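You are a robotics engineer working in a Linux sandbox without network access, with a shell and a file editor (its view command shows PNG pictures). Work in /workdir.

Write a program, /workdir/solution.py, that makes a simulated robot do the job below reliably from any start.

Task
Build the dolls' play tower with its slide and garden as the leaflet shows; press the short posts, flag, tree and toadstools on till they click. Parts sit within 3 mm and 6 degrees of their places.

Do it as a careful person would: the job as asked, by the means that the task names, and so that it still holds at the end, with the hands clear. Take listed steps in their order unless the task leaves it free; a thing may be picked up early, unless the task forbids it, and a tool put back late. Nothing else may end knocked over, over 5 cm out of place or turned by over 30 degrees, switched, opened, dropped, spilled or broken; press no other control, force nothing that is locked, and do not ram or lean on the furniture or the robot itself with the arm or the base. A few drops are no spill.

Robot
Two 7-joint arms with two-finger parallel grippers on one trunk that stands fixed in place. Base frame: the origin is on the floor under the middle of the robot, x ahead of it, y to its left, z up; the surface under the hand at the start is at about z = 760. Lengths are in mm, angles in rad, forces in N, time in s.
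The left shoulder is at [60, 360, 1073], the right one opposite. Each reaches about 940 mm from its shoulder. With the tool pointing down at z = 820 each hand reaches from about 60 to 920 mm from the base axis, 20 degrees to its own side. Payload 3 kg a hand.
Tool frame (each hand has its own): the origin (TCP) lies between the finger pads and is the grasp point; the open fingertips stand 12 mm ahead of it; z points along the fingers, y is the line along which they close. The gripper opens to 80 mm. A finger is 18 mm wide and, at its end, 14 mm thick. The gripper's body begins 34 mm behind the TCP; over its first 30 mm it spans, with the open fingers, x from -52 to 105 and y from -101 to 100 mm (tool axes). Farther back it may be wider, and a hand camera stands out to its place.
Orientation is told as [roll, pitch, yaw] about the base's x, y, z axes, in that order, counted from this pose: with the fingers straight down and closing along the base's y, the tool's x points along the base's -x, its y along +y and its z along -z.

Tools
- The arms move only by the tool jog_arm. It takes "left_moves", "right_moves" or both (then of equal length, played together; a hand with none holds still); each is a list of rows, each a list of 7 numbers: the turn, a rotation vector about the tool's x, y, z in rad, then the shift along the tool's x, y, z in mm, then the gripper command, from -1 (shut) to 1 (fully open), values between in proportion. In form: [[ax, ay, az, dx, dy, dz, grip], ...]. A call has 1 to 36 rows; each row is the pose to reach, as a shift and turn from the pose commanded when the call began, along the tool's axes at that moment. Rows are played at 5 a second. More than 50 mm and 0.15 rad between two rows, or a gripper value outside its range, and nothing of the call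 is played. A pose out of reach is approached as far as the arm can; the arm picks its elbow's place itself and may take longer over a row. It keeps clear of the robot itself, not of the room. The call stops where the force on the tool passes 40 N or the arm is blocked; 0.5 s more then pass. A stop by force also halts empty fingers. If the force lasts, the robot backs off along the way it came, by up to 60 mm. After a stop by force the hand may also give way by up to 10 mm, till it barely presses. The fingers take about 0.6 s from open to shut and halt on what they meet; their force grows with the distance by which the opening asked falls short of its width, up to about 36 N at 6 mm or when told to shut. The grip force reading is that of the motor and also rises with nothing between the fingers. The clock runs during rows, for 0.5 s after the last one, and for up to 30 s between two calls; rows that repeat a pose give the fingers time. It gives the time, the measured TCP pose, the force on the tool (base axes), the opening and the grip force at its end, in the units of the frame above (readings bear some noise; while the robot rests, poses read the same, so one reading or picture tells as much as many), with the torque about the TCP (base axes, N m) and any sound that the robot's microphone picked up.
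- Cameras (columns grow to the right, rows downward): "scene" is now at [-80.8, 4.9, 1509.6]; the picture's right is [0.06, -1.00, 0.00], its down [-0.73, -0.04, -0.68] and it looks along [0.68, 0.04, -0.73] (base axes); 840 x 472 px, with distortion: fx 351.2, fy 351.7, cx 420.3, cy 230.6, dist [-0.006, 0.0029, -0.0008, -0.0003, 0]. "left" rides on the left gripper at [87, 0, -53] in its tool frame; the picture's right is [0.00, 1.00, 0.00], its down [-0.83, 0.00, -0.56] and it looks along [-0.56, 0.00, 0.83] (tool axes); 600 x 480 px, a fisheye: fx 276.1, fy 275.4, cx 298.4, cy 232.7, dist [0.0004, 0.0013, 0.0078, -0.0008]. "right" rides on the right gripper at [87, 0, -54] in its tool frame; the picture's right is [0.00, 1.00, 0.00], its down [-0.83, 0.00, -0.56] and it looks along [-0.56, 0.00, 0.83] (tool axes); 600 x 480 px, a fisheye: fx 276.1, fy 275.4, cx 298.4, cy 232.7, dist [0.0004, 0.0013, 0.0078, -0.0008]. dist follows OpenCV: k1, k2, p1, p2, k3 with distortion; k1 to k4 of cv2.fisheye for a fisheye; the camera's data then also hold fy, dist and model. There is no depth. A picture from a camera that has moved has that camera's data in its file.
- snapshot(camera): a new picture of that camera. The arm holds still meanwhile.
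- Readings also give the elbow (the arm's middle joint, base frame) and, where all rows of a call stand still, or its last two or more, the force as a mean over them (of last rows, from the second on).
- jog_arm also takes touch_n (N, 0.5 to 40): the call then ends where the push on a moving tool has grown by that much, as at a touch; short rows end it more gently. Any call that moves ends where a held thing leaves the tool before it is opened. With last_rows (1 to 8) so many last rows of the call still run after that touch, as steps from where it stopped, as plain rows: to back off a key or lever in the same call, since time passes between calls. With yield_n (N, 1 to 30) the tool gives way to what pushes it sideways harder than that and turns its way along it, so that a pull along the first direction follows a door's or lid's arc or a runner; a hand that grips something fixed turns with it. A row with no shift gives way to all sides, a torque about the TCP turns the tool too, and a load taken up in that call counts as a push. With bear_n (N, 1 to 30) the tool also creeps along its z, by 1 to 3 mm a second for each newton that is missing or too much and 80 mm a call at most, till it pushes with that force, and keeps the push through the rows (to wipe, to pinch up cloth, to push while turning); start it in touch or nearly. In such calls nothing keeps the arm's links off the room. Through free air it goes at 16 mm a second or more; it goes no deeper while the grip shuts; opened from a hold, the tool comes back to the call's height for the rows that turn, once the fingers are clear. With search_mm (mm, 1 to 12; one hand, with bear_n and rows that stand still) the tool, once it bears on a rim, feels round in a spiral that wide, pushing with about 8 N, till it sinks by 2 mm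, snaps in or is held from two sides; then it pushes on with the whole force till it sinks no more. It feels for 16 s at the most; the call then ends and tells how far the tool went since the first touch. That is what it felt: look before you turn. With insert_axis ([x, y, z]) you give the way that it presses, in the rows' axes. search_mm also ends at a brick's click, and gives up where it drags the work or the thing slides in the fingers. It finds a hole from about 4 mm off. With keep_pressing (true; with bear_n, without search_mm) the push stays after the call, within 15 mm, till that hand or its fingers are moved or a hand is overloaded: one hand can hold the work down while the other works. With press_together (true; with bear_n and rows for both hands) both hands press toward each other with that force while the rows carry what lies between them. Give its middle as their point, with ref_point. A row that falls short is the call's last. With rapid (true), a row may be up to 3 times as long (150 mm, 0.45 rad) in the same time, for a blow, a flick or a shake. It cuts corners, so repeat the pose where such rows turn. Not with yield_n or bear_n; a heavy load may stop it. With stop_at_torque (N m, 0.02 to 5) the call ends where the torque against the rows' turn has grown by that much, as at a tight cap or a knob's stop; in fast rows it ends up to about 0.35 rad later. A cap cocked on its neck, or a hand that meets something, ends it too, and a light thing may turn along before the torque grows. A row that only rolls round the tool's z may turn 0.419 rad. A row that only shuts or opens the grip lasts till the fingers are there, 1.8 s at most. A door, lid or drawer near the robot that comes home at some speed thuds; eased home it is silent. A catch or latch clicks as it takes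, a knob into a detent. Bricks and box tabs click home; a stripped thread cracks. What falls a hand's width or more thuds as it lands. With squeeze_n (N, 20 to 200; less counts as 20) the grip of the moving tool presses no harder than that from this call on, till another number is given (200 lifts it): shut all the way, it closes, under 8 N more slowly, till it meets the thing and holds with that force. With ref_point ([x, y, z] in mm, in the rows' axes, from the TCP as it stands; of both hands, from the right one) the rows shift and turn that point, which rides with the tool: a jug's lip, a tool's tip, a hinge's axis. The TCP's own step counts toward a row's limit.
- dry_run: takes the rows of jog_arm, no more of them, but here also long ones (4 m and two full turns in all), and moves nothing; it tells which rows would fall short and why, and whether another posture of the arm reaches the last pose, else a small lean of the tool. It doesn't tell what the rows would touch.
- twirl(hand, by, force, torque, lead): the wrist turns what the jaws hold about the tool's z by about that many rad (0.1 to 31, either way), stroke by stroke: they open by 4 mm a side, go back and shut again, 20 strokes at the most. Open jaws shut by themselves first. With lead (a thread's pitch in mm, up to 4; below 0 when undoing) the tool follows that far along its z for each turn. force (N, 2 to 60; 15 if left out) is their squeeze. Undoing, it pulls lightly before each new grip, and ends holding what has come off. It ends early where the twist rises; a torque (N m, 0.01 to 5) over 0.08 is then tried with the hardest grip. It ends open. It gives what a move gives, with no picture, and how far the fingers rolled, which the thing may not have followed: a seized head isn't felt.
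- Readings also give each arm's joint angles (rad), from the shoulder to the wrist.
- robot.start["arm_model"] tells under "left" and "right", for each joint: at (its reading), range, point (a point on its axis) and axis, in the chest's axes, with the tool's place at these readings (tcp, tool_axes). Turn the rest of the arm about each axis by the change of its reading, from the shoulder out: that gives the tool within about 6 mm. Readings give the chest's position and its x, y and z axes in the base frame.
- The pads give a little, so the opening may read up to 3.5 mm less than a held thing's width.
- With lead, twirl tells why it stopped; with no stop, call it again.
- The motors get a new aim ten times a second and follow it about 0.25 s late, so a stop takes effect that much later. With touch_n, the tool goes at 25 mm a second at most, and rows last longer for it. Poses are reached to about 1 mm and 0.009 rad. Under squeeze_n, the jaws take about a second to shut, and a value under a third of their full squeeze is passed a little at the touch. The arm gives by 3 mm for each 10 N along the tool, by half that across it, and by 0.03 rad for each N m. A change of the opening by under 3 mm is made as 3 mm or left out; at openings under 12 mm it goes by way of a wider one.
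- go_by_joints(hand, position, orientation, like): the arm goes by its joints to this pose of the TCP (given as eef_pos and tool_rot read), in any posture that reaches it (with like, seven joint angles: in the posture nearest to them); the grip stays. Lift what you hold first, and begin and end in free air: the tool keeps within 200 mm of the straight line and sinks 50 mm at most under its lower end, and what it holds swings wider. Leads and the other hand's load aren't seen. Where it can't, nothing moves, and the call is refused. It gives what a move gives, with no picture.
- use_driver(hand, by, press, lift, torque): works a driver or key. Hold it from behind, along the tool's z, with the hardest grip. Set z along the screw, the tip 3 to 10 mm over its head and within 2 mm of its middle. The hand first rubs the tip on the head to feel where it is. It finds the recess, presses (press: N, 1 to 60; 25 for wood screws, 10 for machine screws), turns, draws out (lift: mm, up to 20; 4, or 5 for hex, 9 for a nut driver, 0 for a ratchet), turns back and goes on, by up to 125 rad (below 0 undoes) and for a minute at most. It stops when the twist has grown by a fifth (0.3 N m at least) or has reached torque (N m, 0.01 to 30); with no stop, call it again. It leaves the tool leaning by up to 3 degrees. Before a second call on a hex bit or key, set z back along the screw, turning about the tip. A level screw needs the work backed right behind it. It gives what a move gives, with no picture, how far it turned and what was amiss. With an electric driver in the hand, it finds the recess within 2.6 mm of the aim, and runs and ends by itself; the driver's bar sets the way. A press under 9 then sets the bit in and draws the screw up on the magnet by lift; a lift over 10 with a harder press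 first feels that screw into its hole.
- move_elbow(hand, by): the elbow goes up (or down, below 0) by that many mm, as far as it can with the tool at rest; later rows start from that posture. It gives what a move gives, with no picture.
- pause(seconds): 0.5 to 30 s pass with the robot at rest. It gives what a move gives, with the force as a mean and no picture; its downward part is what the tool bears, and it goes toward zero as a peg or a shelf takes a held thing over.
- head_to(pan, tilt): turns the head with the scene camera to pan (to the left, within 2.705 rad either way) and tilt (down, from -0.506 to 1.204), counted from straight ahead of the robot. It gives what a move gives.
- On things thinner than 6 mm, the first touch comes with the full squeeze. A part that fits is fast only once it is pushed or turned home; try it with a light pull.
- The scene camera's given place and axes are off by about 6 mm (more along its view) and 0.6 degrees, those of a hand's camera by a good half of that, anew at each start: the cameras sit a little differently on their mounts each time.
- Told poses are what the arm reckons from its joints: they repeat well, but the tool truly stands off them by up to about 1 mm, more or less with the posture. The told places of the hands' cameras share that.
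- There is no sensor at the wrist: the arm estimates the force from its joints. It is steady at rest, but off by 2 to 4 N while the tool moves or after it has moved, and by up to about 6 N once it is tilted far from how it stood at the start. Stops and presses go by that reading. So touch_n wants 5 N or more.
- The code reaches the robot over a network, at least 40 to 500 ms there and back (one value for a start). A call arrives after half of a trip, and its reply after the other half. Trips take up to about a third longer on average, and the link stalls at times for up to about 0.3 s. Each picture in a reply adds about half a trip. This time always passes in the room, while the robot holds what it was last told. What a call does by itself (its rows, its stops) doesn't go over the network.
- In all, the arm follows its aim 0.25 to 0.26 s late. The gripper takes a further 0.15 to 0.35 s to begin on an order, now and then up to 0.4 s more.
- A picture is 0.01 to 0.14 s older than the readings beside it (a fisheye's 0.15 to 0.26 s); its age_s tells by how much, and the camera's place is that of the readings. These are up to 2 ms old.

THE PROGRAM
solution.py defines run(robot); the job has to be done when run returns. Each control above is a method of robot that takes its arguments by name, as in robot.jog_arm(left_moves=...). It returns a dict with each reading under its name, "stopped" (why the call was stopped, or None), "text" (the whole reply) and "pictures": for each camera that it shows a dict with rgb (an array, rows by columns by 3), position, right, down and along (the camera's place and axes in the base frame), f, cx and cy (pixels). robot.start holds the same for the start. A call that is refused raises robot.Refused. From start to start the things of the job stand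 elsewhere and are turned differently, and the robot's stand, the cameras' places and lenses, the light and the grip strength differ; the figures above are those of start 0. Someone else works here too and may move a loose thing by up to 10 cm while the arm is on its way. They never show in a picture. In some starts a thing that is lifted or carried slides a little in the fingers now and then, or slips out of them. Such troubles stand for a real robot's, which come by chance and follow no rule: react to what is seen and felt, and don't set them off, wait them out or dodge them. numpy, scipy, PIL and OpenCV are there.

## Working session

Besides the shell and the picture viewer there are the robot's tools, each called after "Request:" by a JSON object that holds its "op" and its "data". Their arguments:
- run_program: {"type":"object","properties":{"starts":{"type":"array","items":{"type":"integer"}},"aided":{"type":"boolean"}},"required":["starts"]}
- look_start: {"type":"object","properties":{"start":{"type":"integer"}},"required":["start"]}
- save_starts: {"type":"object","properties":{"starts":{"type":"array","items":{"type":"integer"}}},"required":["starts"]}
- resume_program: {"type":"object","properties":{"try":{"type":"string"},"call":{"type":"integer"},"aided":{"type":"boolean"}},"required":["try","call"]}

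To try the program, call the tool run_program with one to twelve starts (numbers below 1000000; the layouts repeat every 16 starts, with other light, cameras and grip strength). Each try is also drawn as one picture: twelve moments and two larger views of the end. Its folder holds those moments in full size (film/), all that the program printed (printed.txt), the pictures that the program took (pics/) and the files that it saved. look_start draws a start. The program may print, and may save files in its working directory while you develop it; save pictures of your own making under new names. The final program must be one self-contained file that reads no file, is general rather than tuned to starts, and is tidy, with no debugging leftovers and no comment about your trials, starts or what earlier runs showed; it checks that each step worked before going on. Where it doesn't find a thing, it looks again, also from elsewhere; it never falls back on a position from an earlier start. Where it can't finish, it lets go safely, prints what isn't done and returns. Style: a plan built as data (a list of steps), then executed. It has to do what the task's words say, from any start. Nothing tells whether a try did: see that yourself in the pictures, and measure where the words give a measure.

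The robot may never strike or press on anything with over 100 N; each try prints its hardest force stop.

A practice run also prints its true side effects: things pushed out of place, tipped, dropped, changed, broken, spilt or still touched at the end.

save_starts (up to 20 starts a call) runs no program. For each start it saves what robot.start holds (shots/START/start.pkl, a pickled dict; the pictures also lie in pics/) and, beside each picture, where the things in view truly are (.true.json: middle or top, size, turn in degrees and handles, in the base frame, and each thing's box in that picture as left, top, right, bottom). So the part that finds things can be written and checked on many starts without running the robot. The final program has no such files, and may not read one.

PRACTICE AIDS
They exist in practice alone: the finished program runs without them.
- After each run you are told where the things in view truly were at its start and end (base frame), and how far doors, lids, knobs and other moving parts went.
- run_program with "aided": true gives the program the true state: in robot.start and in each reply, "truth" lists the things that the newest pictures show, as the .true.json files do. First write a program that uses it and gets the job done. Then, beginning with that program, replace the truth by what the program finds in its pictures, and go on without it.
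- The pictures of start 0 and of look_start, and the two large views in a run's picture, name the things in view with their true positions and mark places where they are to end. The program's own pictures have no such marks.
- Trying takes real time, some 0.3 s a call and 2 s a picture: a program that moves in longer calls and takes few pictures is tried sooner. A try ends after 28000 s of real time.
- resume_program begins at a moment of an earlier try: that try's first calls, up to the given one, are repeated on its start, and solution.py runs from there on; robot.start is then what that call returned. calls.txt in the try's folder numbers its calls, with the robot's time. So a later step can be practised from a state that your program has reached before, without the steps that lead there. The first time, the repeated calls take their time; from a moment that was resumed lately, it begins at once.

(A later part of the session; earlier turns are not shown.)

View /workdir/pics/v.png

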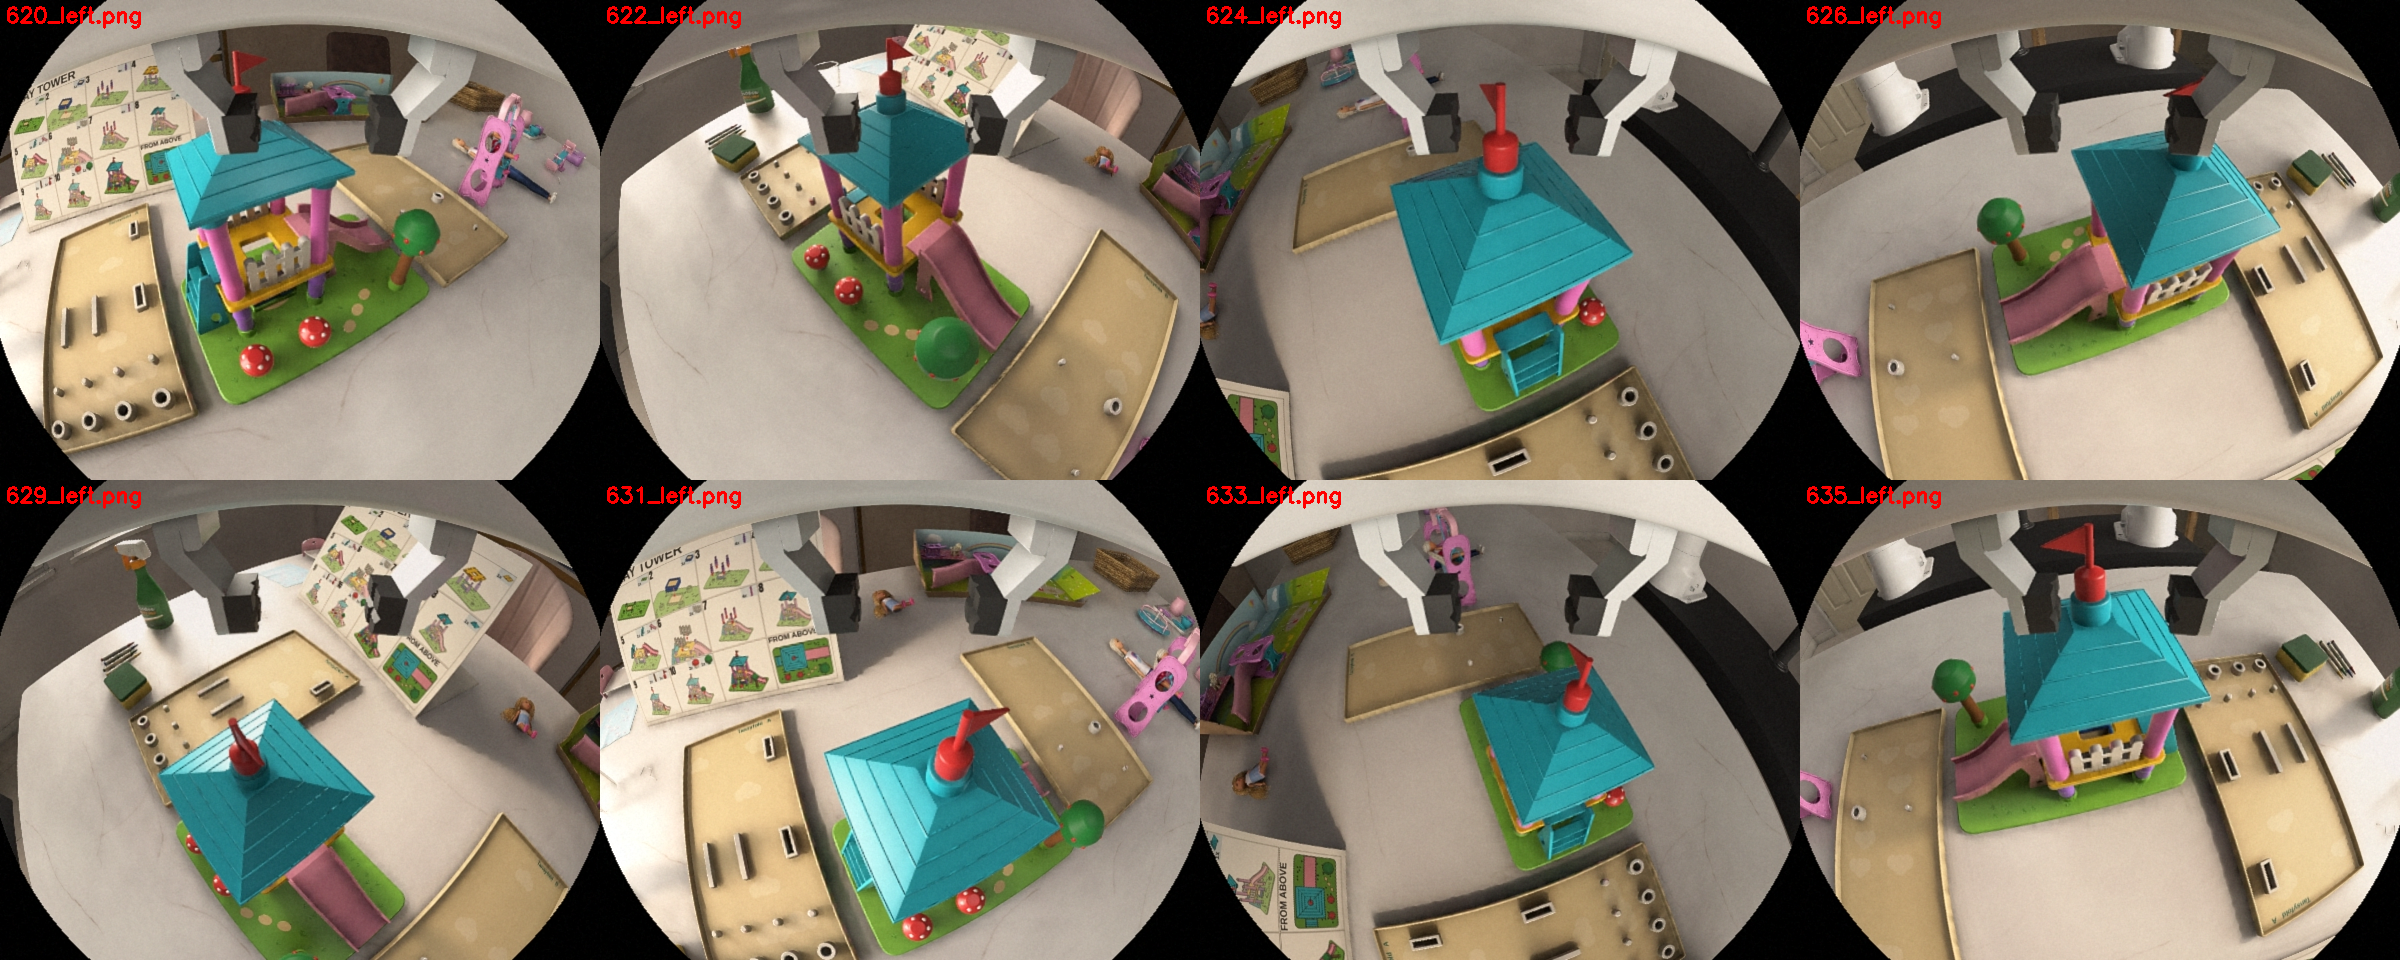

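```bash
cd /workdir && sed -n 1,130p src/b_models.py; sed -n 165,223p src/b_models.py; sed -n 88,185p src/e_table.py
```

```text
# ---------------------------------------------------------------------------
# The kit (z = 0 at each part's foot)
# ---------------------------------------------------------------------------

@dataclass
class Pinch:
    """A way for the pads to hold a part."""
    point: tuple              # the middle between the pads
    width: float
    yaws: tuple = (0,)        # degrees about the part's z; at 0 the fingers close along its y
    backs: tuple = (2,)       # how far the TCP may stand back from the point, best first
    cost: float = 0.0
    cant: float = 0.0         # by how many degrees a thin wall swings into line with pads that meet it askew
    tilts: tuple = (0, 180)   # the least and the most degrees by which the hand may lean from the part's z
    corner: float = 0.0       # how far the point lies toward the pads' lower corner, with the part on its side


@dataclass(eq=False)
class Kind:
    """A sort of thing: its shape, its colour and how it can be held."""
    name: str
    colour: str
    pieces: list              # what shows in that colour
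    folds: int                # how many turns about z leave it alike; 0 if it is round
    pinches: list = field(default_factory=list)
    body: list = None         # the pieces of the solid, where they differ from those that show
    marks: list = field(default_factory=list)     # (pieces, colour) of patches on it
    screen: Shape = None      # a piece of another colour that may hide some of it
    holder: Shape = None      # what keeps it upright on its tray
    raised: float = 0.0       # how far above the tray's floor that is
    two_faced: bool = False   # whether it looks the same upside down
    pale: bool = False        # whether it is about as white as the table
    rolls: bool = False       # whether it has to point one way but is round where the pads hold it
    head: tuple = None        # the height at which the fingertips can press it home, and their opening

    def __post_init__(self):
        spacing = 3 if np.ptp(np.vstack(self.pieces)) > 150 else 1.5
        self.looks = [(Shape(pieces, spacing), colour) for pieces, colour in [(self.pieces, self.colour)] + self.marks]
        self.solid = Shape(self.body or self.pieces, 3)
        count = self.folds or 24
        self.turns = [turn(z=2 * math.pi * k / count) for k in range(count)]
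        foot = self.solid.corners[self.solid.corners[:, 2] < 0.5]
        self.feet = self.solid.corners - self.solid.surface.mean(0)
        self.stands = np.ptp(foot[:, :2], axis=0).min() > 12

    @cached_property
    def attitudes(self):
        """All the ways in which it can be turned, some 18 degrees apart."""
        rolls = np.arange(0, 2 * math.pi / self.folds, math.pi / 10) if self.folds else [0]
        return [turn(z=toward) @ turn(y=tilt) @ turn(z=roll) for tilt in np.linspace(0, math.pi, 11)
                for toward in np.linspace(0, 2 * math.pi, max(round(20 * math.sin(tilt)), 1), endpoint=False) for roll in rolls]

    def grounded(self, pose):
        """The pose, turned as it is, with the middle over the origin and the lowest point at z = 0."""
        x, y, _ = apply(pose, self.solid.middle)
        return shift(-x, -y, -apply(pose, self.solid.corners)[:, 2].min()) @ pose

    def toppled(self, pose):
        """The pose in which it comes to rest when it is let go on a level floor, turned as given."""
        down = start = -pose[2, :3]
        for step in np.geomspace(0.06, 0.003, 400):
            foot = self.feet[np.argmax(self.feet @ down)]
            down = unit(down - step * unit(foot - (foot @ down) * down))
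        return self.grounded(pose @ turning(down, start))


TOWER = shift(-38, 22)
CORNERS = [(-40, -40), (-40, 40), (40, -40), (40, 40)]
POST_SOCKETS = [(TOWER[0, 3] + x, TOWER[1, 3] + y) for x, y in CORNERS]
TREE_SOCKET = (92, -52)
TOADSTOOL_PINS = [(-84, -60), (-24, -60)]
STONES = [(14, -66), (33, -54), (52, -42)]
TRAY_FLOOR, PLATE_TOP, HOLDER_DEPTH = 4.0, 8.0, 11.0
FALLEN = (40, 140)            # the tilts of the pinches that are meant for a part on its side

TRAY_COUNT = 2
TRAY = Kind("tray", "sand", [box((-182, 182), (-90, 90), (0, 13))], 2)
TRAY_RIM = Shape([box((-182, 182), (side * 86, side * 90), (12, 13)) for side in (-1, 1)]
                 + [box((side * 178, side * 182), (-90, 90), (12, 13)) for side in (-1, 1)], 3)

SOCKET, PIN = Shape([rod(10.2, -1, 11)], 3), Shape([rod(4, 0, 10)], 3)

LAWN = np.vstack([slab(rounded(130, 85, 14), (0, 7)), slab(rounded(129, 84, 13), (8,))])
PLATE = Kind(
    "plate", "lawn", [LAWN], 1,
    body=([LAWN] + [rod(9.5, 8, 20, *at) for at in POST_SOCKETS + [TREE_SOCKET]] + [rod(3.8, 8, 17.5, *at) for at in TOADSTOOL_PINS]
          + [apply(TOWER, wall) for wall in fourfold([box((23, 25.5), (-25.5, 25.5), (8, 13))])]),
    marks=[([apply(shift(*at) @ turn(z=0.5), rod(1, 8.07, 8.1) * [8, 6, 1]) for at in STONES], "sand")])
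PLATE_HOLES = Shape([rod(5.3, 19.2, 19.23, *at) for at in POST_SOCKETS + [TREE_SOCKET]])

SANDPIT = Kind(
    "sandpit", "blue", [box((-22, 22), (-22, 22), (0, 18))], 4,
    [Pinch((x, 0, 13), 44, backs=(7, 9, 10.5), cost=abs(x) / 8) for x in (0, -8, 8)]
    + [Pinch((0, 0, 5), 44, backs=(7, 10.5), cost=1, tilts=(110, 180))])

SHORT_POST = Kind(
    "short post", "purple",
    [turned([(3.7, 0), (4.9, 1.3), (4.9, 11.3)]), rod(8.4, 11.3, 38.3), rod(8.1, 38.3, 56.4), turned([(5, 56.4), (5, 77.7), (3.2, 79.5)])],
    0, [Pinch((0, 0, 50), 15.6, backs=(4, 8, 10.5)), Pinch((0, 0, 67), 10, backs=(8, 10.5), cost=1, tilts=FALLEN),
        Pinch((0, 0, 25), 16.4, backs=(8, 10.5), cost=2, tilts=FALLEN)], holder=SOCKET, raised=1, head=(79.5, 0))

TALL_POST = Kind(
    "tall post", "magenta", [rod(8.4, 0, 17), rod(7.8, 17, 81.5), turned([(5, 81.5), (5, 87.4), (3.4, 89.1)])],
    0, [Pinch((0, 0, 62), 15, backs=(3, 10.5)), Pinch((0, 0, 70), 15, backs=(3,), cost=0.3)]
    + [Pinch((0, 0, z), 15.5, backs=(8, 10.5), cost=1, tilts=FALLEN) for z in (72, 45, 25)], holder=PIN)

DECK = Kind(
    "deck", "yellow",
    fourfold([slab([(max(x, 46.5), y) for x, y in rounded(52, 52, 6) if x > 0], (0, 8.5)), box((16, 39.5), (-35, 35), (0, 8.5)),
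              box((39.5, 46.5), (15.5, 34.2), (0, 8.5)), box((39.5, 46.5), (-34.2, -15.5), (0, 8.5))]),
    4, [Pinch((0, 34, 4), 36, yaws=(0, 180), backs=(7, 9.5)), Pinch((29.9, 29.9, 4), 57.4, yaws=(-45, 135), backs=(7, 9.5), cost=9)],
    holder=Shape(fourfold([box((-30, 30), (23, 29), (-8, 0))]), 3), raised=8, two_faced=True)

RAILING = Kind(
    "railing", "bright",
    [box((-13.5, 13.5), (-3, 3), (0, 8)), box((-28, 28), (-3, 3), (8, 15)), box((-28, 28), (-3, 3), (29.5, 35))]
    + [panel([(x - 4.5, 15), (x + 4.5, 15), (x + 4.5, 38.5), (x + 2.2, 42.5), (x - 2.2, 42.5), (x - 4.5, 38.5)], (-3, 3))
       for x in (-23.5, -7.9, 7.9, 23.5)],
    2, [Pinch((x, 0, 33), 6, backs=(3, 8, 11), cost=abs(x) / 2, cant=8) for x in (0, -21, 21)]
    + [Pinch((0, 0, 30), 56, yaws=(90,), backs=(4, 10.5), cost=8),
       Pinch((0, 0, 31), 56, yaws=(90,), backs=(12.3,), cost=8, tilts=(45, 75), corner=6.5)],
    holder=Shape([box((-19, 19), (-7, 7), (-1, 8))], 3), raised=1, pale=True)
# Strips up one face at either end, and how it stands with the corner of its tab caught on the slot's rim at that end.
RAILING_ENDS = np.array([box(side * np.arange(19, 26, 2), (3,), np.arange(5, 17.1, 0.5)) for side in (-1, 1)])
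RAILING_PERCHES = [shift(-25 * side, 0, 8) @ turn(y=-0.19 * side) @ shift(28 * side, 0, -8) for side in (-1, 1)]

ROOF = Kind(
    "roof", "teal",
    [np.vstack([box((-56.3, 56.3), (-56.3, 56.3), (9, 12.5)), box((-10.5, 10.5), (-10.5, 10.5), (38,))]), rod(10.7, 38, 50.5),
     turned([(3.8, 50.5), (3.8, 58.5), (2.9, 59.5)])] + [rod(10.2, 0, 9, *at) for at in CORNERS],

SLIDE_WALL = [(-46.6, 78.7), (-35, 74.5), (-24, 66.7), (-8, 51.7), (0, 43.9), (10, 34.8), (20, 27.3), (30, 21.5), (45, 16.5), (63, 13.5)]
SLIDE_BED = [(-46.6, 65.3), (-35, 61.1), (-24, 53.7), (-8, 39.1), (0, 31), (10, 21.7), (20, 13.7), (30, 8), (45, 2.5), (63, 0)]
SLIDE = Kind(
    "slide", "pink",
    [piece for part in strip(SLIDE_WALL, SLIDE_BED) for piece in both_sides(part, 22.5, 25)]
    + [panel(part, (-22.5, 22.5)) for part in strip([(x, z + 2.8) for x, z in SLIDE_BED], SLIDE_BED)]
    + both_sides([(-46.6, 0), (-24, 0), (-33, 34), (-46.6, 34)], 22.5, 25)
    + both_sides([(-46.6, 34), (-33, 34), (-30, 58), (-46.6, 66)], 22.5, 25)
    + [box((-63.8, -46.6), (-25, 25), (65.6, 68)), box((-61.8, -57), (-14, 14), (58, 65.6))],
    1, [Pinch((-28, 0, 63), 50, yaws=(0, 180), backs=(2, 6))]
    + [Pinch((-34, y, 69), 2.5, yaws=(0, 180), backs=(9, 11), cost=3, cant=13) for y in (-23.75, 23.75)]
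    + [Pinch((-38.3, y, 26), 16.5, yaws=(90, 270), backs=(4, 7), cost=3, tilts=FALLEN) for y in (-23.75, 23.75)])
SLIDE_TAB = -59.4

KIT = [(ROOF, 1), (DECK, 1), (SLIDE, 1), (LADDER, 1), (CROWN, 1), (SANDPIT, 1), (SHORT_POST, 4), (TALL_POST, 4),
       (TOADSTOOL, 2), (TRUNK, 1), (FLAG, 1), (RAILING, 2)]


# ---------------------------------------------------------------------------
# The plan: the leaflet's steps in their order
# ---------------------------------------------------------------------------

@dataclass(eq=False)
class Step:
    """One part goes to its seat, straight down."""
    name: str
    kind: Kind
    seat: np.ndarray          # in the plate's frame
    travel: float             # from where it first overlaps what takes it down to the seat
    host: Kind = None         # the parts that take it, if not the plate
    clicks: bool = False
    sways: bool = False       # whether it rests on posts that have play
    inspected: bool = False   # whether all that is built is looked over after it

    @cached_property
    def shape(self):
        """The seated part in the plate's frame."""
        return Shape([apply(self.seat, piece) for piece in self.kind.pieces])


SLOT = 43.0
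PLAN = [
    Step("sandpit", SANDPIT, TOWER @ shift(z=8), 5),
    *[Step(f"short post {k + 1}", SHORT_POST, shift(*at, 8.6), 11.5, clicks=True) for k, at in enumerate(POST_SOCKETS)],
    Step("deck", DECK, TOWER @ shift(z=65.2), 22.9, SHORT_POST),
    Step("ladder", LADDER, TOWER @ shift(-SLOT - LADDER_TAB, 0, 8.2), 7.5, DECK),
    Step("slide", SLIDE, TOWER @ shift(SLOT - SLIDE_TAB, 0, 8.2), 8, DECK),
    Step("railing 1", RAILING, TOWER @ shift(0, -SLOT, 66), 8, DECK),
    Step("railing 2", RAILING, TOWER @ shift(0, SLOT, 66), 8, DECK, inspected=True),
    *[Step(f"tall post {k + 1}", TALL_POST, shift(*at, 73.6), 14.3, SHORT_POST) for k, at in enumerate(POST_SOCKETS)],
    Step("roof", ROOF, TOWER @ shift(z=154.6), 8, TALL_POST, sways=True),
    Step("trunk", TRUNK, shift(*TREE_SOCKET, 8.7), 11.5, clicks=True),
    Step("flag", FLAG, TOWER @ shift(z=205.5), 8.5, ROOF, clicks=True, sways=True),
    *[Step(f"toadstool {k + 1}", TOADSTOOL, shift(*at, 8), 9.5, clicks=True) for k, at in enumerate(TOADSTOOL_PINS)],
    Step("crown", CROWN, shift(*TREE_SOCKET, 65.7), 9, TRUNK, clicks=True, inspected=True),
]


        return self.parts + [self.plate] * (self.plate is not None)

    @property
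    def roofed(self):
        """Whether the roof is on, which shades the railings and keeps the hands from them."""
        return any(part.step and part.kind is ROOF for part in self.parts)

    def missing(self, kind):
        return dict(KIT)[kind] - sum(part.kind is kind for part in self.parts)

    def level(self, pose):
        """The pose that lies flat on the table where the given one does."""
        return shift(*pose[:2, 3], self.height) @ turn(z=heading(pose))

    def floor(self, points):
        """The height of the table, tray or plate under the points."""
        heights = np.full(points.shape[:-1], self.height)
        for tray in self.trays:
            heights[tray.covers(points)] = self.height + TRAY_FLOOR
        if self.plate:
            heights[self.plate.covers(points)] = self.height + PLATE_TOP
        return heights

    def settled(self, kind, pose):
        """The pose in which a kind comes to rest when it is let go at this one."""
        middle = apply(pose, kind.solid.middle)
        return shift(*middle[:2], self.floor(middle[None])[0]) @ kind.toppled(pose)

    def beyond_work(self, points):
        """How far the points lie beside or behind the trays and the plate, where other people's things stand."""
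        bases = self.trays + [self.plate] * (self.plate is not None)
        if not bases:
            return np.full(points.shape[:-1], 200.0)
        gaps = np.min([base.outside(points) for base in bases], axis=0)
        front = min(apply(base.pose, base.kind.solid.corners)[:, 0].min() for base in bases)
        return np.minimum(gaps, points[..., 0] - front)

    def map_clutter(self, views):
        """Keeps the points near the work that stand on the table and through which no view shows a bare surface."""
        grid = level_grid(8.0)[:, :, None] + np.outer(self.height + np.arange(16, 270, 8.0), UP)
        beyond = self.beyond_work(grid[:, :, 0])
        nearby = (beyond > 8) & (beyond < 140)
        points = grid[nearby]
        hidden, bare = np.zeros(points.shape[:2]), np.zeros(points.shape[:2], bool)
        for view in views:
            pixels = view.pixels(apply(inverse(view.pose), points))
            shown = sample(view.open_part, pixels) > 0.9
            clear = sample(cv2.blur(view.likely("bare"), (7, 7)), pixels) > 0.85
            bare |= shown & clear
            hidden += shown & ~clear
        filled = np.zeros(grid.shape[:3], bool)
        filled[nearby] = ~bare & (hidden >= 3)
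        lumps = ndimage.label(ndimage.binary_dilation(filled), np.ones((3, 3, 3)))[0]
        self.clutter = grid[filled & np.isin(lumps, lumps[:, :, :3])].astype(np.float32)

    def map_bare_spots(self, views):
        """Keeps places in front of the work where the table is bare all round."""
        grid = level_grid(8.0) + UP * self.height
        votes, voters = 0, 0.5
        for view in views:
            pixels = view.pixels(apply(inverse(view.pose), grid))
            shown = sample(view.open_part, pixels) > 0.9
            votes, voters = votes + shown * sample(view.likely("white"), pixels), voters + shown
        bare = ndimage.binary_erosion(votes / voters > 0.6, np.ones((17, 17)), border_value=1)
        spots = grid[::7, ::7][bare[::7, ::7]]
        self.bare_spots = spots[(self.beyond_work(spots) < 0) & (np.abs(spots[:, 1]) < 330)]

    def obstacles(self, without=(), ahead=()):
        """Points all over the things that the hand and its load must keep clear of, once the steps ahead are done."""
        clouds = [apply(thing.pose, thing.kind.solid.surface) for thing in self.parts if thing not in without]
        clouds += [apply(self.seat(step), step.kind.solid.surface) for step in ahead]
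        if self.plate:
            clouds.append(apply(self.plate.pose, PLATE.solid.surface[PLATE.solid.surface[:, 2] > PLATE_TOP + 1]))
        clouds += [apply(tray.pose, TRAY_RIM.surface) for tray in self.trays]
        clouds += [apply(pose, kind.holder.surface) for kind, pose in self.holders]
        return np.vstack(clouds + [[0, 0, 0]]).astype(np.float32)

    def blockers(self, view, kind, pose, without=None):
        """The hand and the things that may hide a part of the kind at this pose, in the camera's frame."""
        to_camera = inverse(view.pose)
        target = apply(to_camera @ pose, kind.solid.middle)
        found = [(view.hand, to_camera @ view.tool)] + [(kind.screen, to_camera @ pose)] * (kind.screen is not None)
        for thing in self.parts:
            middle, radius = apply(to_camera, thing.middle), thing.kind.solid.radius
            along = np.clip(middle @ unit(target), 0, np.linalg.norm(target))
            if thing is not without and np.linalg.norm(middle - along * unit(target)) < radius + kind.solid.radius:
                found.append((thing.kind.solid, to_camera @ thing.pose))
        return found

    def sights(self, views, kind, pose, without=None):
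        """What there is to fit of a kind at about this pose; the posts that are fast in the plate count as a part of it."""
        looks = [(shape, colour, without) for shape, colour in kind.looks]
        if kind is PLATE:
            looks.append((PLATE_HOLES, "dark", None))
            looks += [(part.step.shape, part.kind.colour, part) for part in self.parts if part.step and part.kind is SHORT_POST]
        return [(view, shape, colour, self.blockers(view, kind, pose, itself)) for view in views for shape, colour, itself in looks]

    def fitted(self, views, kind, pose, sigmas=LYING, reaches=(6, 3, 2), without=None):
```

```bash
cd /workdir && cat src/c_vision.py
```

```text
# ---------------------------------------------------------------------------
# Pictures and fitting outlines to them
# ---------------------------------------------------------------------------

# Each colour's ranges of hue (degrees) and saturation.
COLOURS = {
    "red": [(-10, 13, 0.45, 2), (-5, 8, 0.3, 2)], "brown": [(13, 30, 0.3, 0.74), (13, 48, 0.46, 0.72)],
    "yellow": [(32, 60, 0.6, 2)], "sand": [(18, 62, 0.14, 2)], "lawn": [(71, 115, 0.3, 2)], "leaf": [(99, 150, 0.23, 2)],
    "teal": [(160, 204, 0.28, 2)], "blue": [(200, 236, 0.3, 2)], "purple": [(244, 294, 0.2, 2)],
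    "magenta": [(298, 344, 0.26, 2)], "pink": [(-32, 14, 0.16, 0.56)],
}


def ramp(values, middle, width):
    return np.clip((values - middle) / width + 0.5, 0, 1)


def told_pose(picture):
    """The camera's pose as the robot tells it."""
    left, _, right = np.linalg.svd(np.array([picture["right"], picture["down"], picture["along"]], float).T)
    pose = shift(*picture["position"])
    pose[:3, :3] = left @ right
    return pose


def white_balance(picture):
    """The gains that make the white palm at the picture's foot look white."""
    palm = np.median(np.asarray(picture["rgb"])[-40:-10, 200:-200, :3].reshape(-1, 3), axis=0) + 1
    return (palm.mean() / palm).astype(np.float32)


class View:
    """A hand camera's picture with its lens, its pose, and how likely each pixel has a colour."""

    def __init__(self, picture, arm):
        self.arm, self.told = arm, told_pose(picture)
        self.focal = np.array([picture["f"], picture.get("fy", picture["f"])], float)
        self.centre = np.array([picture["cx"], picture["cy"]], float)
        self.dist = np.array(picture.get("dist", np.zeros(4)), float)
        rgb = np.asarray(picture["rgb"], np.float32)[..., :3] / 255
        self.size = np.array(rgb.shape[1::-1])
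        self.rgb = rgb * arm.white_balance
        self.narrow_white = False     # whether white counts only on narrow things that are lighter than what lies round them

    @property
    def pose(self):
        return self.told @ self.arm.mount

    def _bend(self, angle):
        square = angle * angle
        k = self.dist
        return 1 + square * (k[0] + square * (k[1] + square * (k[2] + square * k[3])))

    def pixels(self, points):
        """Where points in the camera's frame show."""
        off = np.hypot(points[..., :1], points[..., 1:2]) + 1e-9
        angle = np.arctan2(off, points[..., 2:])
        return points[..., :2] / off * angle * self._bend(np.minimum(angle, 1.3)) * self.focal + self.centre

    def rays(self, pixels):
        """The directions in the camera's frame that show at these pixels."""
        flat = (pixels - self.centre) / self.focal
        bent = np.linalg.norm(flat, axis=-1, keepdims=True) + 1e-9
        angle = bent
        for _ in range(5):
            angle = bent / self._bend(angle)
        return np.concatenate([flat / bent * np.sin(angle), np.cos(angle)], -1)

    def shows(self, pixels, margin=4):
        inside = ((pixels > margin) & (pixels < self.size - 1 - margin)).all(-1)
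        return inside & (np.linalg.norm((pixels - self.centre) / self.focal, axis=-1) < 1.05)

    @cached_property
    def coarse_rays(self):
        """The directions in the base frame that show at every fourth pixel."""
        return self.rays(np.mgrid[:self.size[1]:4, :self.size[0]:4][::-1].transpose(1, 2, 0) + 1.5) @ self.pose[:3, :3].T

    def depths(self, shape, pose):
        """How far away a shape at a pose is along the coarse rays; infinite where they miss it."""
        eye, rays = apply(inverse(pose), self.pose[:3, 3]), self.coarse_rays @ pose[:3, :3]
        near = np.linalg.norm(np.cross(rays, shape.middle - eye), axis=-1) < shape.radius
        depths = np.full(near.shape, np.inf, np.float32)
        depths[near] = shape.entry(eye, rays[near])
        return depths

    def enlarged(self, coarse):
        return cv2.resize(coarse.astype(np.float32), tuple(map(int, self.size)))

    @cached_property
    def open_part(self):
        """1 where the picture shows the room, 0 outside the lens's circle and on the hand."""
        return self.enlarged(np.isinf(self.depths(self.hand, self.tool)) & self.shows(self.pixels(self.coarse_rays @ self.pose[:3, :3])))

    @lru_cache(maxsize=64)
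    def likely(self, colour):
        """How likely each pixel has a colour; "bare" stands for those of the table, the trays and the plate."""
        if colour == "bare":
            return np.maximum.reduce([self.likely(one) for one in ("white", "sand", "lawn")])
        hue, saturation, value = cv2.split(cv2.cvtColor(cv2.GaussianBlur(self.rgb, (0, 0), 0.7), cv2.COLOR_RGB2HSV))
        if colour in COLOURS:
            chance = ramp(value, 0.08, 0.06) * np.maximum.reduce([
                ramp(-np.abs(wrap(hue - (first + last) / 2, 360)), (first - last) / 2, 6)
                * ramp(saturation, least, 0.1) * ramp(-saturation, -most, 0.1) for first, last, least, most in COLOURS[colour]])
            if colour == "leaf":
                apples = cv2.dilate(self.likely("red"), np.ones((3, 3))) * cv2.dilate(chance, np.ones((9, 9)))
                chance = np.minimum(chance + apples, 1)
        elif colour == "white":
            chance = ramp(-saturation, -0.19, 0.1) * ramp(value, 0.28, 0.1)
        elif colour == "bright":
            palest = np.clip(0.75 * cv2.blur(saturation, (41, 41)), 0.19, 0.28)
            white = ramp(palest - saturation, 0, 0.08) * ramp(value, 0.22, 0.1)
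            nearby = cv2.blur(value * white, (9, 9)) / (cv2.blur(white, (9, 9)) + 1e-3)
            chance = white * ramp(value / (nearby + 1e-3), 0.89, 0.12)
            if self.narrow_white:
                grey = cv2.GaussianBlur(self.rgb.min(2), (0, 0), 0.7)
                chance *= ramp(cv2.morphologyEx(grey, cv2.MORPH_TOPHAT, np.ones((27, 27))) / (grey + 1e-3), 0.12, 0.08)
        else:
            chance = ramp(-value / (cv2.blur(value, (41, 41)) + 1e-3), -0.55, 0.3)
        return chance.astype(np.float32)


def sample(image, pixels):
    """The image's values at a two-dimensional array of pixels."""
    return cv2.remap(image, pixels.astype(np.float32), None, cv2.INTER_LINEAR)


@dataclass
class Edges:
    """Outline points of a model and the picture's edges that were found beside them."""
    points: np.ndarray
    normals: np.ndarray
    weights: np.ndarray
    focal: float
    sought: float = 0.0       # the length of the outline in view
    filled: float = 0.0       # of that, with the colour on its inside
    blind: float = 0.0        # of that, with the colour on both sides

    def misses(self, pose):
        """By how many pixels the points miss their edges, with the model at this pose in the camera's frame."""
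        return (unit(apply(pose, self.points)) * self.normals).sum(1) * self.focal


def unhidden(rays, depths, blockers):
    """Which of a camera's rays get as far as their depths past the (shape, pose) blockers."""
    clear = np.ones(len(rays), bool)
    for shape, pose in blockers:
        back = inverse(pose)
        clear[clear] = shape.entry(back[:3, 3], rays[clear] @ back[:3, :3].T) > depths[clear] - 1
    return clear


def find_edges(view, shape, colour, pose, reach, blockers=()):
    """Seeks the rim of a colour within reach (pixels) of the outline of a shape at a pose in the camera's frame."""
    points, tangents, outward = shape.outline(inverse(pose)[:3, 3])
    seen = apply(pose, points)
    tangents, outward = tangents @ pose[:3, :3].T, outward @ pose[:3, :3].T
    depth, rays = np.linalg.norm(seen, axis=1), unit(seen)
    pixels = view.pixels(seen)
    keep = view.shows(pixels)
    for side in (-0.008, 0.008):
        keep[keep] = unhidden((rays + side * outward)[keep], depth[keep], blockers)
    if not keep.any():
        return Edges(np.zeros((0, 3)), np.zeros((0, 3)), np.zeros(0), view.focal[0])
    points, tangents, outward, depth, rays, pixels = (a[keep] for a in (points, tangents, outward, depth, rays, pixels))
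    lengths = np.minimum(np.linalg.norm(np.cross(rays, tangents), axis=1) / depth * view.focal[0], 3)
    across = unit(view.pixels(rays + 0.002 * outward) - pixels)

    pad = 9
    offsets = np.arange(-int(2 * reach) - pad, int(2 * reach) + pad + 1) / 2
    lines = pixels[:, None] + across[:, None] * offsets[:, None]
    likely = sample(view.likely(colour), lines)
    summed = np.cumsum(likely, axis=1)
    spots = np.arange(pad, len(offsets) - pad)
    drop = (summed[:, spots - 1] - summed[:, spots - 5] - summed[:, spots + 4] + summed[:, spots]) / 4
    best = np.argmax(drop * (1 - 0.4 * (offsets[spots] / reach) ** 2), axis=1)
    row = np.arange(len(points))
    found = drop[row, best] > 0.35
    spot = spots[best]

    colours = sample(view.rgb, lines)[row[:, None], spot[:, None] + np.arange(-7, 8)]
    contrast = unit(colours[:, 2:5].mean(1) - colours[:, 10:13].mean(1))
    profile = (colours * contrast[:, None]).sum(2)
    slope = profile[:, :-4] + profile[:, 1:-3] - profile[:, 3:-1] - profile[:, 4:]
    peak = np.argmax(slope[:, 1:-1], axis=1) + 1
    before, at, after = (slope[row, peak + k] for k in (-1, 0, 1))
    found &= (at >= before) & (at >= after) & (at > 0.02)
    fine = 0.5 * (before - after) / np.minimum(before - 2 * at + after, -1e-6)
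    offset = offsets[spot] + (peak - 5 + np.clip(fine, -1, 1)) / 2

    normals = unit(np.cross(view.rays(pixels + across * offset[:, None]), tangents))
    normals *= np.sign((normals * outward).sum(1))[:, None]
    filled = likely[:, (offsets > -3.2) & (offsets < -0.7)].max(1) > 0.5
    blind = ~found & (likely[:, np.abs(offsets) < 2.7].min(1) > 0.5)
    return Edges(points[found], normals[found], lengths[found], view.focal[0], lengths.sum(), lengths @ filled, lengths @ blind)


@dataclass
class Fit:
    values: np.ndarray
    matched: float            # the length of the outline that lies on an edge
    sought: float             # the length of the outline in view
    share: float              # the matched part of the outline, leaving out where no edge could show
    filled: float             # the part of the outline with the colour on its inside
    against: Callable         # gives, for other values, the matched length that they would clearly miss

    @property
    def faint(self):
        return self.share > 0.28 and self.filled > 0.5 and self.matched > 100

    @property
    def good(self):
        return self.share > 0.45 and self.filled > 0.6

    @property
    def sure(self):
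        return self.share > 0.65 and self.filled > 0.78

    @property
    def score(self):
        return self.matched * self.share * self.filled


def fit(sights, poses_at, sigmas, reaches=(8, 4, 2), start=None, swell=0.25):
    """Finds the values that lay outlines best on the pictures' edges.

    sights lists (view, shape, colour, blockers); poses_at(values) gives each sight's pose in its camera's
    frame; sigmas tell how far from 0 each value is expected, and swell by how many pixels the whole outline
    may look larger or smaller than it is.
    """
    sigmas = np.append(sigmas, swell)
    values = np.zeros(len(sigmas)) if start is None else np.append(start, 0.0)
    for reach in reaches:
        edges = [find_edges(view, shape, colour, pose, reach, blockers)
                 for (view, shape, colour, blockers), pose in zip(sights, poses_at(values[:-1]))]
        lengths = np.concatenate([e.weights for e in edges])

        def misses(at):
            return np.concatenate([e.misses(pose) for e, pose in zip(edges, poses_at(at[:-1]))]) + at[-1]

        now = misses(values)
        slopes = np.column_stack([(misses(values + 1e-5 * step) - now) / 1e-5 for step in np.eye(len(values))])
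        change = np.zeros(len(values))
        for scale in np.geomspace(reach / 1.5, max(reach / 5, 0.4), 6):
            weights = 0.3 * lengths / (1 + ((now + slopes @ change) / scale) ** 2) ** 2
            stiffness = slopes.T @ (slopes * weights[:, None]) + np.diag(sigmas ** -2)
            change = -np.linalg.solve(stiffness, slopes.T @ (weights * now) + values / sigmas ** 2)
        values = values + change
    on_edge = lengths * (np.abs(misses(values)) < 1.2)
    sought, filled, blind = np.sum([(e.sought, e.filled, e.blind) for e in edges], axis=0)
    return Fit(values[:-1], on_edge.sum(), sought, on_edge.sum() / max(sought - blind, 0.6 * sought, 1), filled / max(sought, 1),
               lambda other: on_edge @ (np.abs(misses(np.append(other, values[-1]))) > 3))


def level_grid(step):
    """Points at z = 0 all over the part of the table that the arms may reach."""
    return np.stack(np.meshgrid(np.arange(250, 1050, step), np.arange(-700, 700, step), 0.0, indexing="ij"), -1)[:, :, 0]


def flat_guesses(views, kind, floor):
    """Lists (score, pose) where a large flat rectangle of the kind's colour may lie."""
    step, half = 5.0, kind.looks[0][0].high
    cells = level_grid(step) + UP * (floor + half[2])
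    votes, voters = 0, 0.1
    for view in views:
        pixels = view.pixels(apply(inverse(view.pose), cells))
        shown = sample(view.open_part, pixels)
        votes += sample(view.likely(kind.colour) - 0.8 * view.likely("bare"), pixels) * shown
        voters += sample(view.likely("bare"), pixels) * shown
    span = np.arange(-46, 47) * step
    window = np.stack(np.meshgrid(span, span, 0.0, indexing="ij"), -1)[:, :, 0]
    yaws = np.arange(0, math.pi, 3 * DEG)
    scores = []
    for yaw in yaws:
        outside = (np.abs(apply(turn(z=-yaw), window)[..., :2]) - half[:2]).max(-1)
        within, band = outside < 0, (outside > 3) & (outside < 18)
        scores.append(cv2.filter2D(votes / voters, -1, within / within.sum() - band / band.sum(), borderType=cv2.BORDER_CONSTANT))
    best, best_yaw = np.max(scores, axis=0), yaws[np.argmax(scores, axis=0)]
    peaks = np.argwhere((best == cv2.dilate(best, np.ones((25, 25), np.uint8))) & (best > 0.15))
    return [(float(best[i, j]), shift(*cells[i, j, :2], floor) @ turn(z=best_yaw[i, j] + flip))
            for i, j in peaks for flip in (0, math.pi)[:2 // kind.folds]]


def likely_cells(views, kind, cells, step):
    """Marks the cells of a level grid where the views show a patch of the kind's colour that is not too large."""
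    radius = kind.solid.radius / step
    near, large = (np.ones((2 * int(size * radius) + 1,) * 2, np.uint8) for size in (0.45, 1.1))
    votes, voters = 0, 0
    for view in views:
        pixels = view.pixels(apply(inverse(view.pose), cells))
        shown = sample(view.open_part, pixels)
        patch = (sample(view.likely(kind.colour), pixels) * shown > 0.5).astype(np.uint8)
        votes = votes + cv2.dilate(cv2.morphologyEx(patch, cv2.MORPH_TOPHAT, large), near) * shown
        voters = voters + shown
    return votes > np.maximum(0.6 * voters, 0.5)


def outline_scores(views, kind, pose, offsets, width):
    """How well the kind's outline parts its colour from the rest, at a pose shifted by each of the offsets."""
    shape = kind.looks[0][0]
    total, weight = 0, 0.3
    for view in views:
        in_camera = inverse(view.pose) @ pose
        shifts = offsets @ view.pose[:3, :3]
        middles = apply(in_camera, shape.middle) + shifts
        shown = sample(view.open_part, view.pixels(middles)[None])[0]
        points, _, outward = shape.outline(inverse(in_camera)[:3, 3], 30)
        if not shown.any() or not len(points):
            continue
        aside = outward * max(width, 1.5 * np.linalg.norm(middles[0]) / view.focal[0])
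        pixels = view.pixels((apply(in_camera, np.vstack([points - aside, points + aside])) + shifts[:, None]).astype(np.float32))
        inner, outer = np.hsplit(sample(view.likely(kind.colour), pixels), 2)
        open_part = sample(view.open_part, pixels[:, len(points):])
        total = total + ((inner - outer) * open_part).mean(1) * shown
        weight = weight + open_part.mean(1) * shown
    return total / weight + np.zeros(len(offsets))


def guesses(views, kind, rest, floor, allowed):
    """Lists (score, pose) where the kind may lie in a resting pose; floor and allowed are functions of points."""
    middle = apply(rest, kind.looks[0][0].middle)
    step = float(np.clip(kind.solid.radius / 16, 2.5, 8))
    cells = level_grid(step)
    cells[..., 2] = floor(cells) + middle[2]
    cells = cells[likely_cells(views, kind, cells, step) & allowed(cells)]
    folds = kind.folds if lean(rest) < 0.1 else 1
    yaws = np.arange(0, 2 * math.pi / folds, min(1.8 * step / kind.solid.radius, 0.3)) if folds else [0.0]
    tiles = np.unique(cells[:, :2] // (14 * step), axis=0, return_inverse=True)[1].ravel()
    found = []
    for tile in np.unique(tiles):
        spots = cells[tiles == tile]
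        for yaw in yaws:
            pose = shift(*spots.mean(0)) @ turn(z=yaw) @ shift(*-middle) @ rest
            offsets = spots - spots.mean(0)
            scores = outline_scores(views, kind, pose, offsets, step)
            found.append((float(scores.max()), shift(*offsets[scores.argmax()]) @ pose))
    return found


def guesses_at(views, kind, spot):
    """Lists (score, pose) for the kind in every attitude, with its middle near a spot."""
    shape = kind.looks[0][0]
    step = max(shape.radius / 8, 2.5)
    offsets = np.array(list(product(range(-2, 3), repeat=3))) * step
    found = []
    for attitude in kind.attitudes:
        pose = shift(*spot) @ attitude @ shift(*-shape.surface.mean(0))
        scores = outline_scores(views, kind, pose, offsets, step)
        found.append((float(scores.max()), shift(*offsets[scores.argmax()]) @ pose))
    return found
```

Request:
{"op": "save_starts", "data": {"starts": [174,140,117]}}

```text
shots/174: start.pkl, pics/000_scene.true.json, pics/000_right.true.json, pics/000_left.true.json
shots/140: start.pkl, pics/000_scene.true.json, pics/000_right.true.json, pics/000_left.true.json
shots/117: start.pkl, pics/000_scene.true.json, pics/000_right.true.json, pics/000_left.true.json
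```

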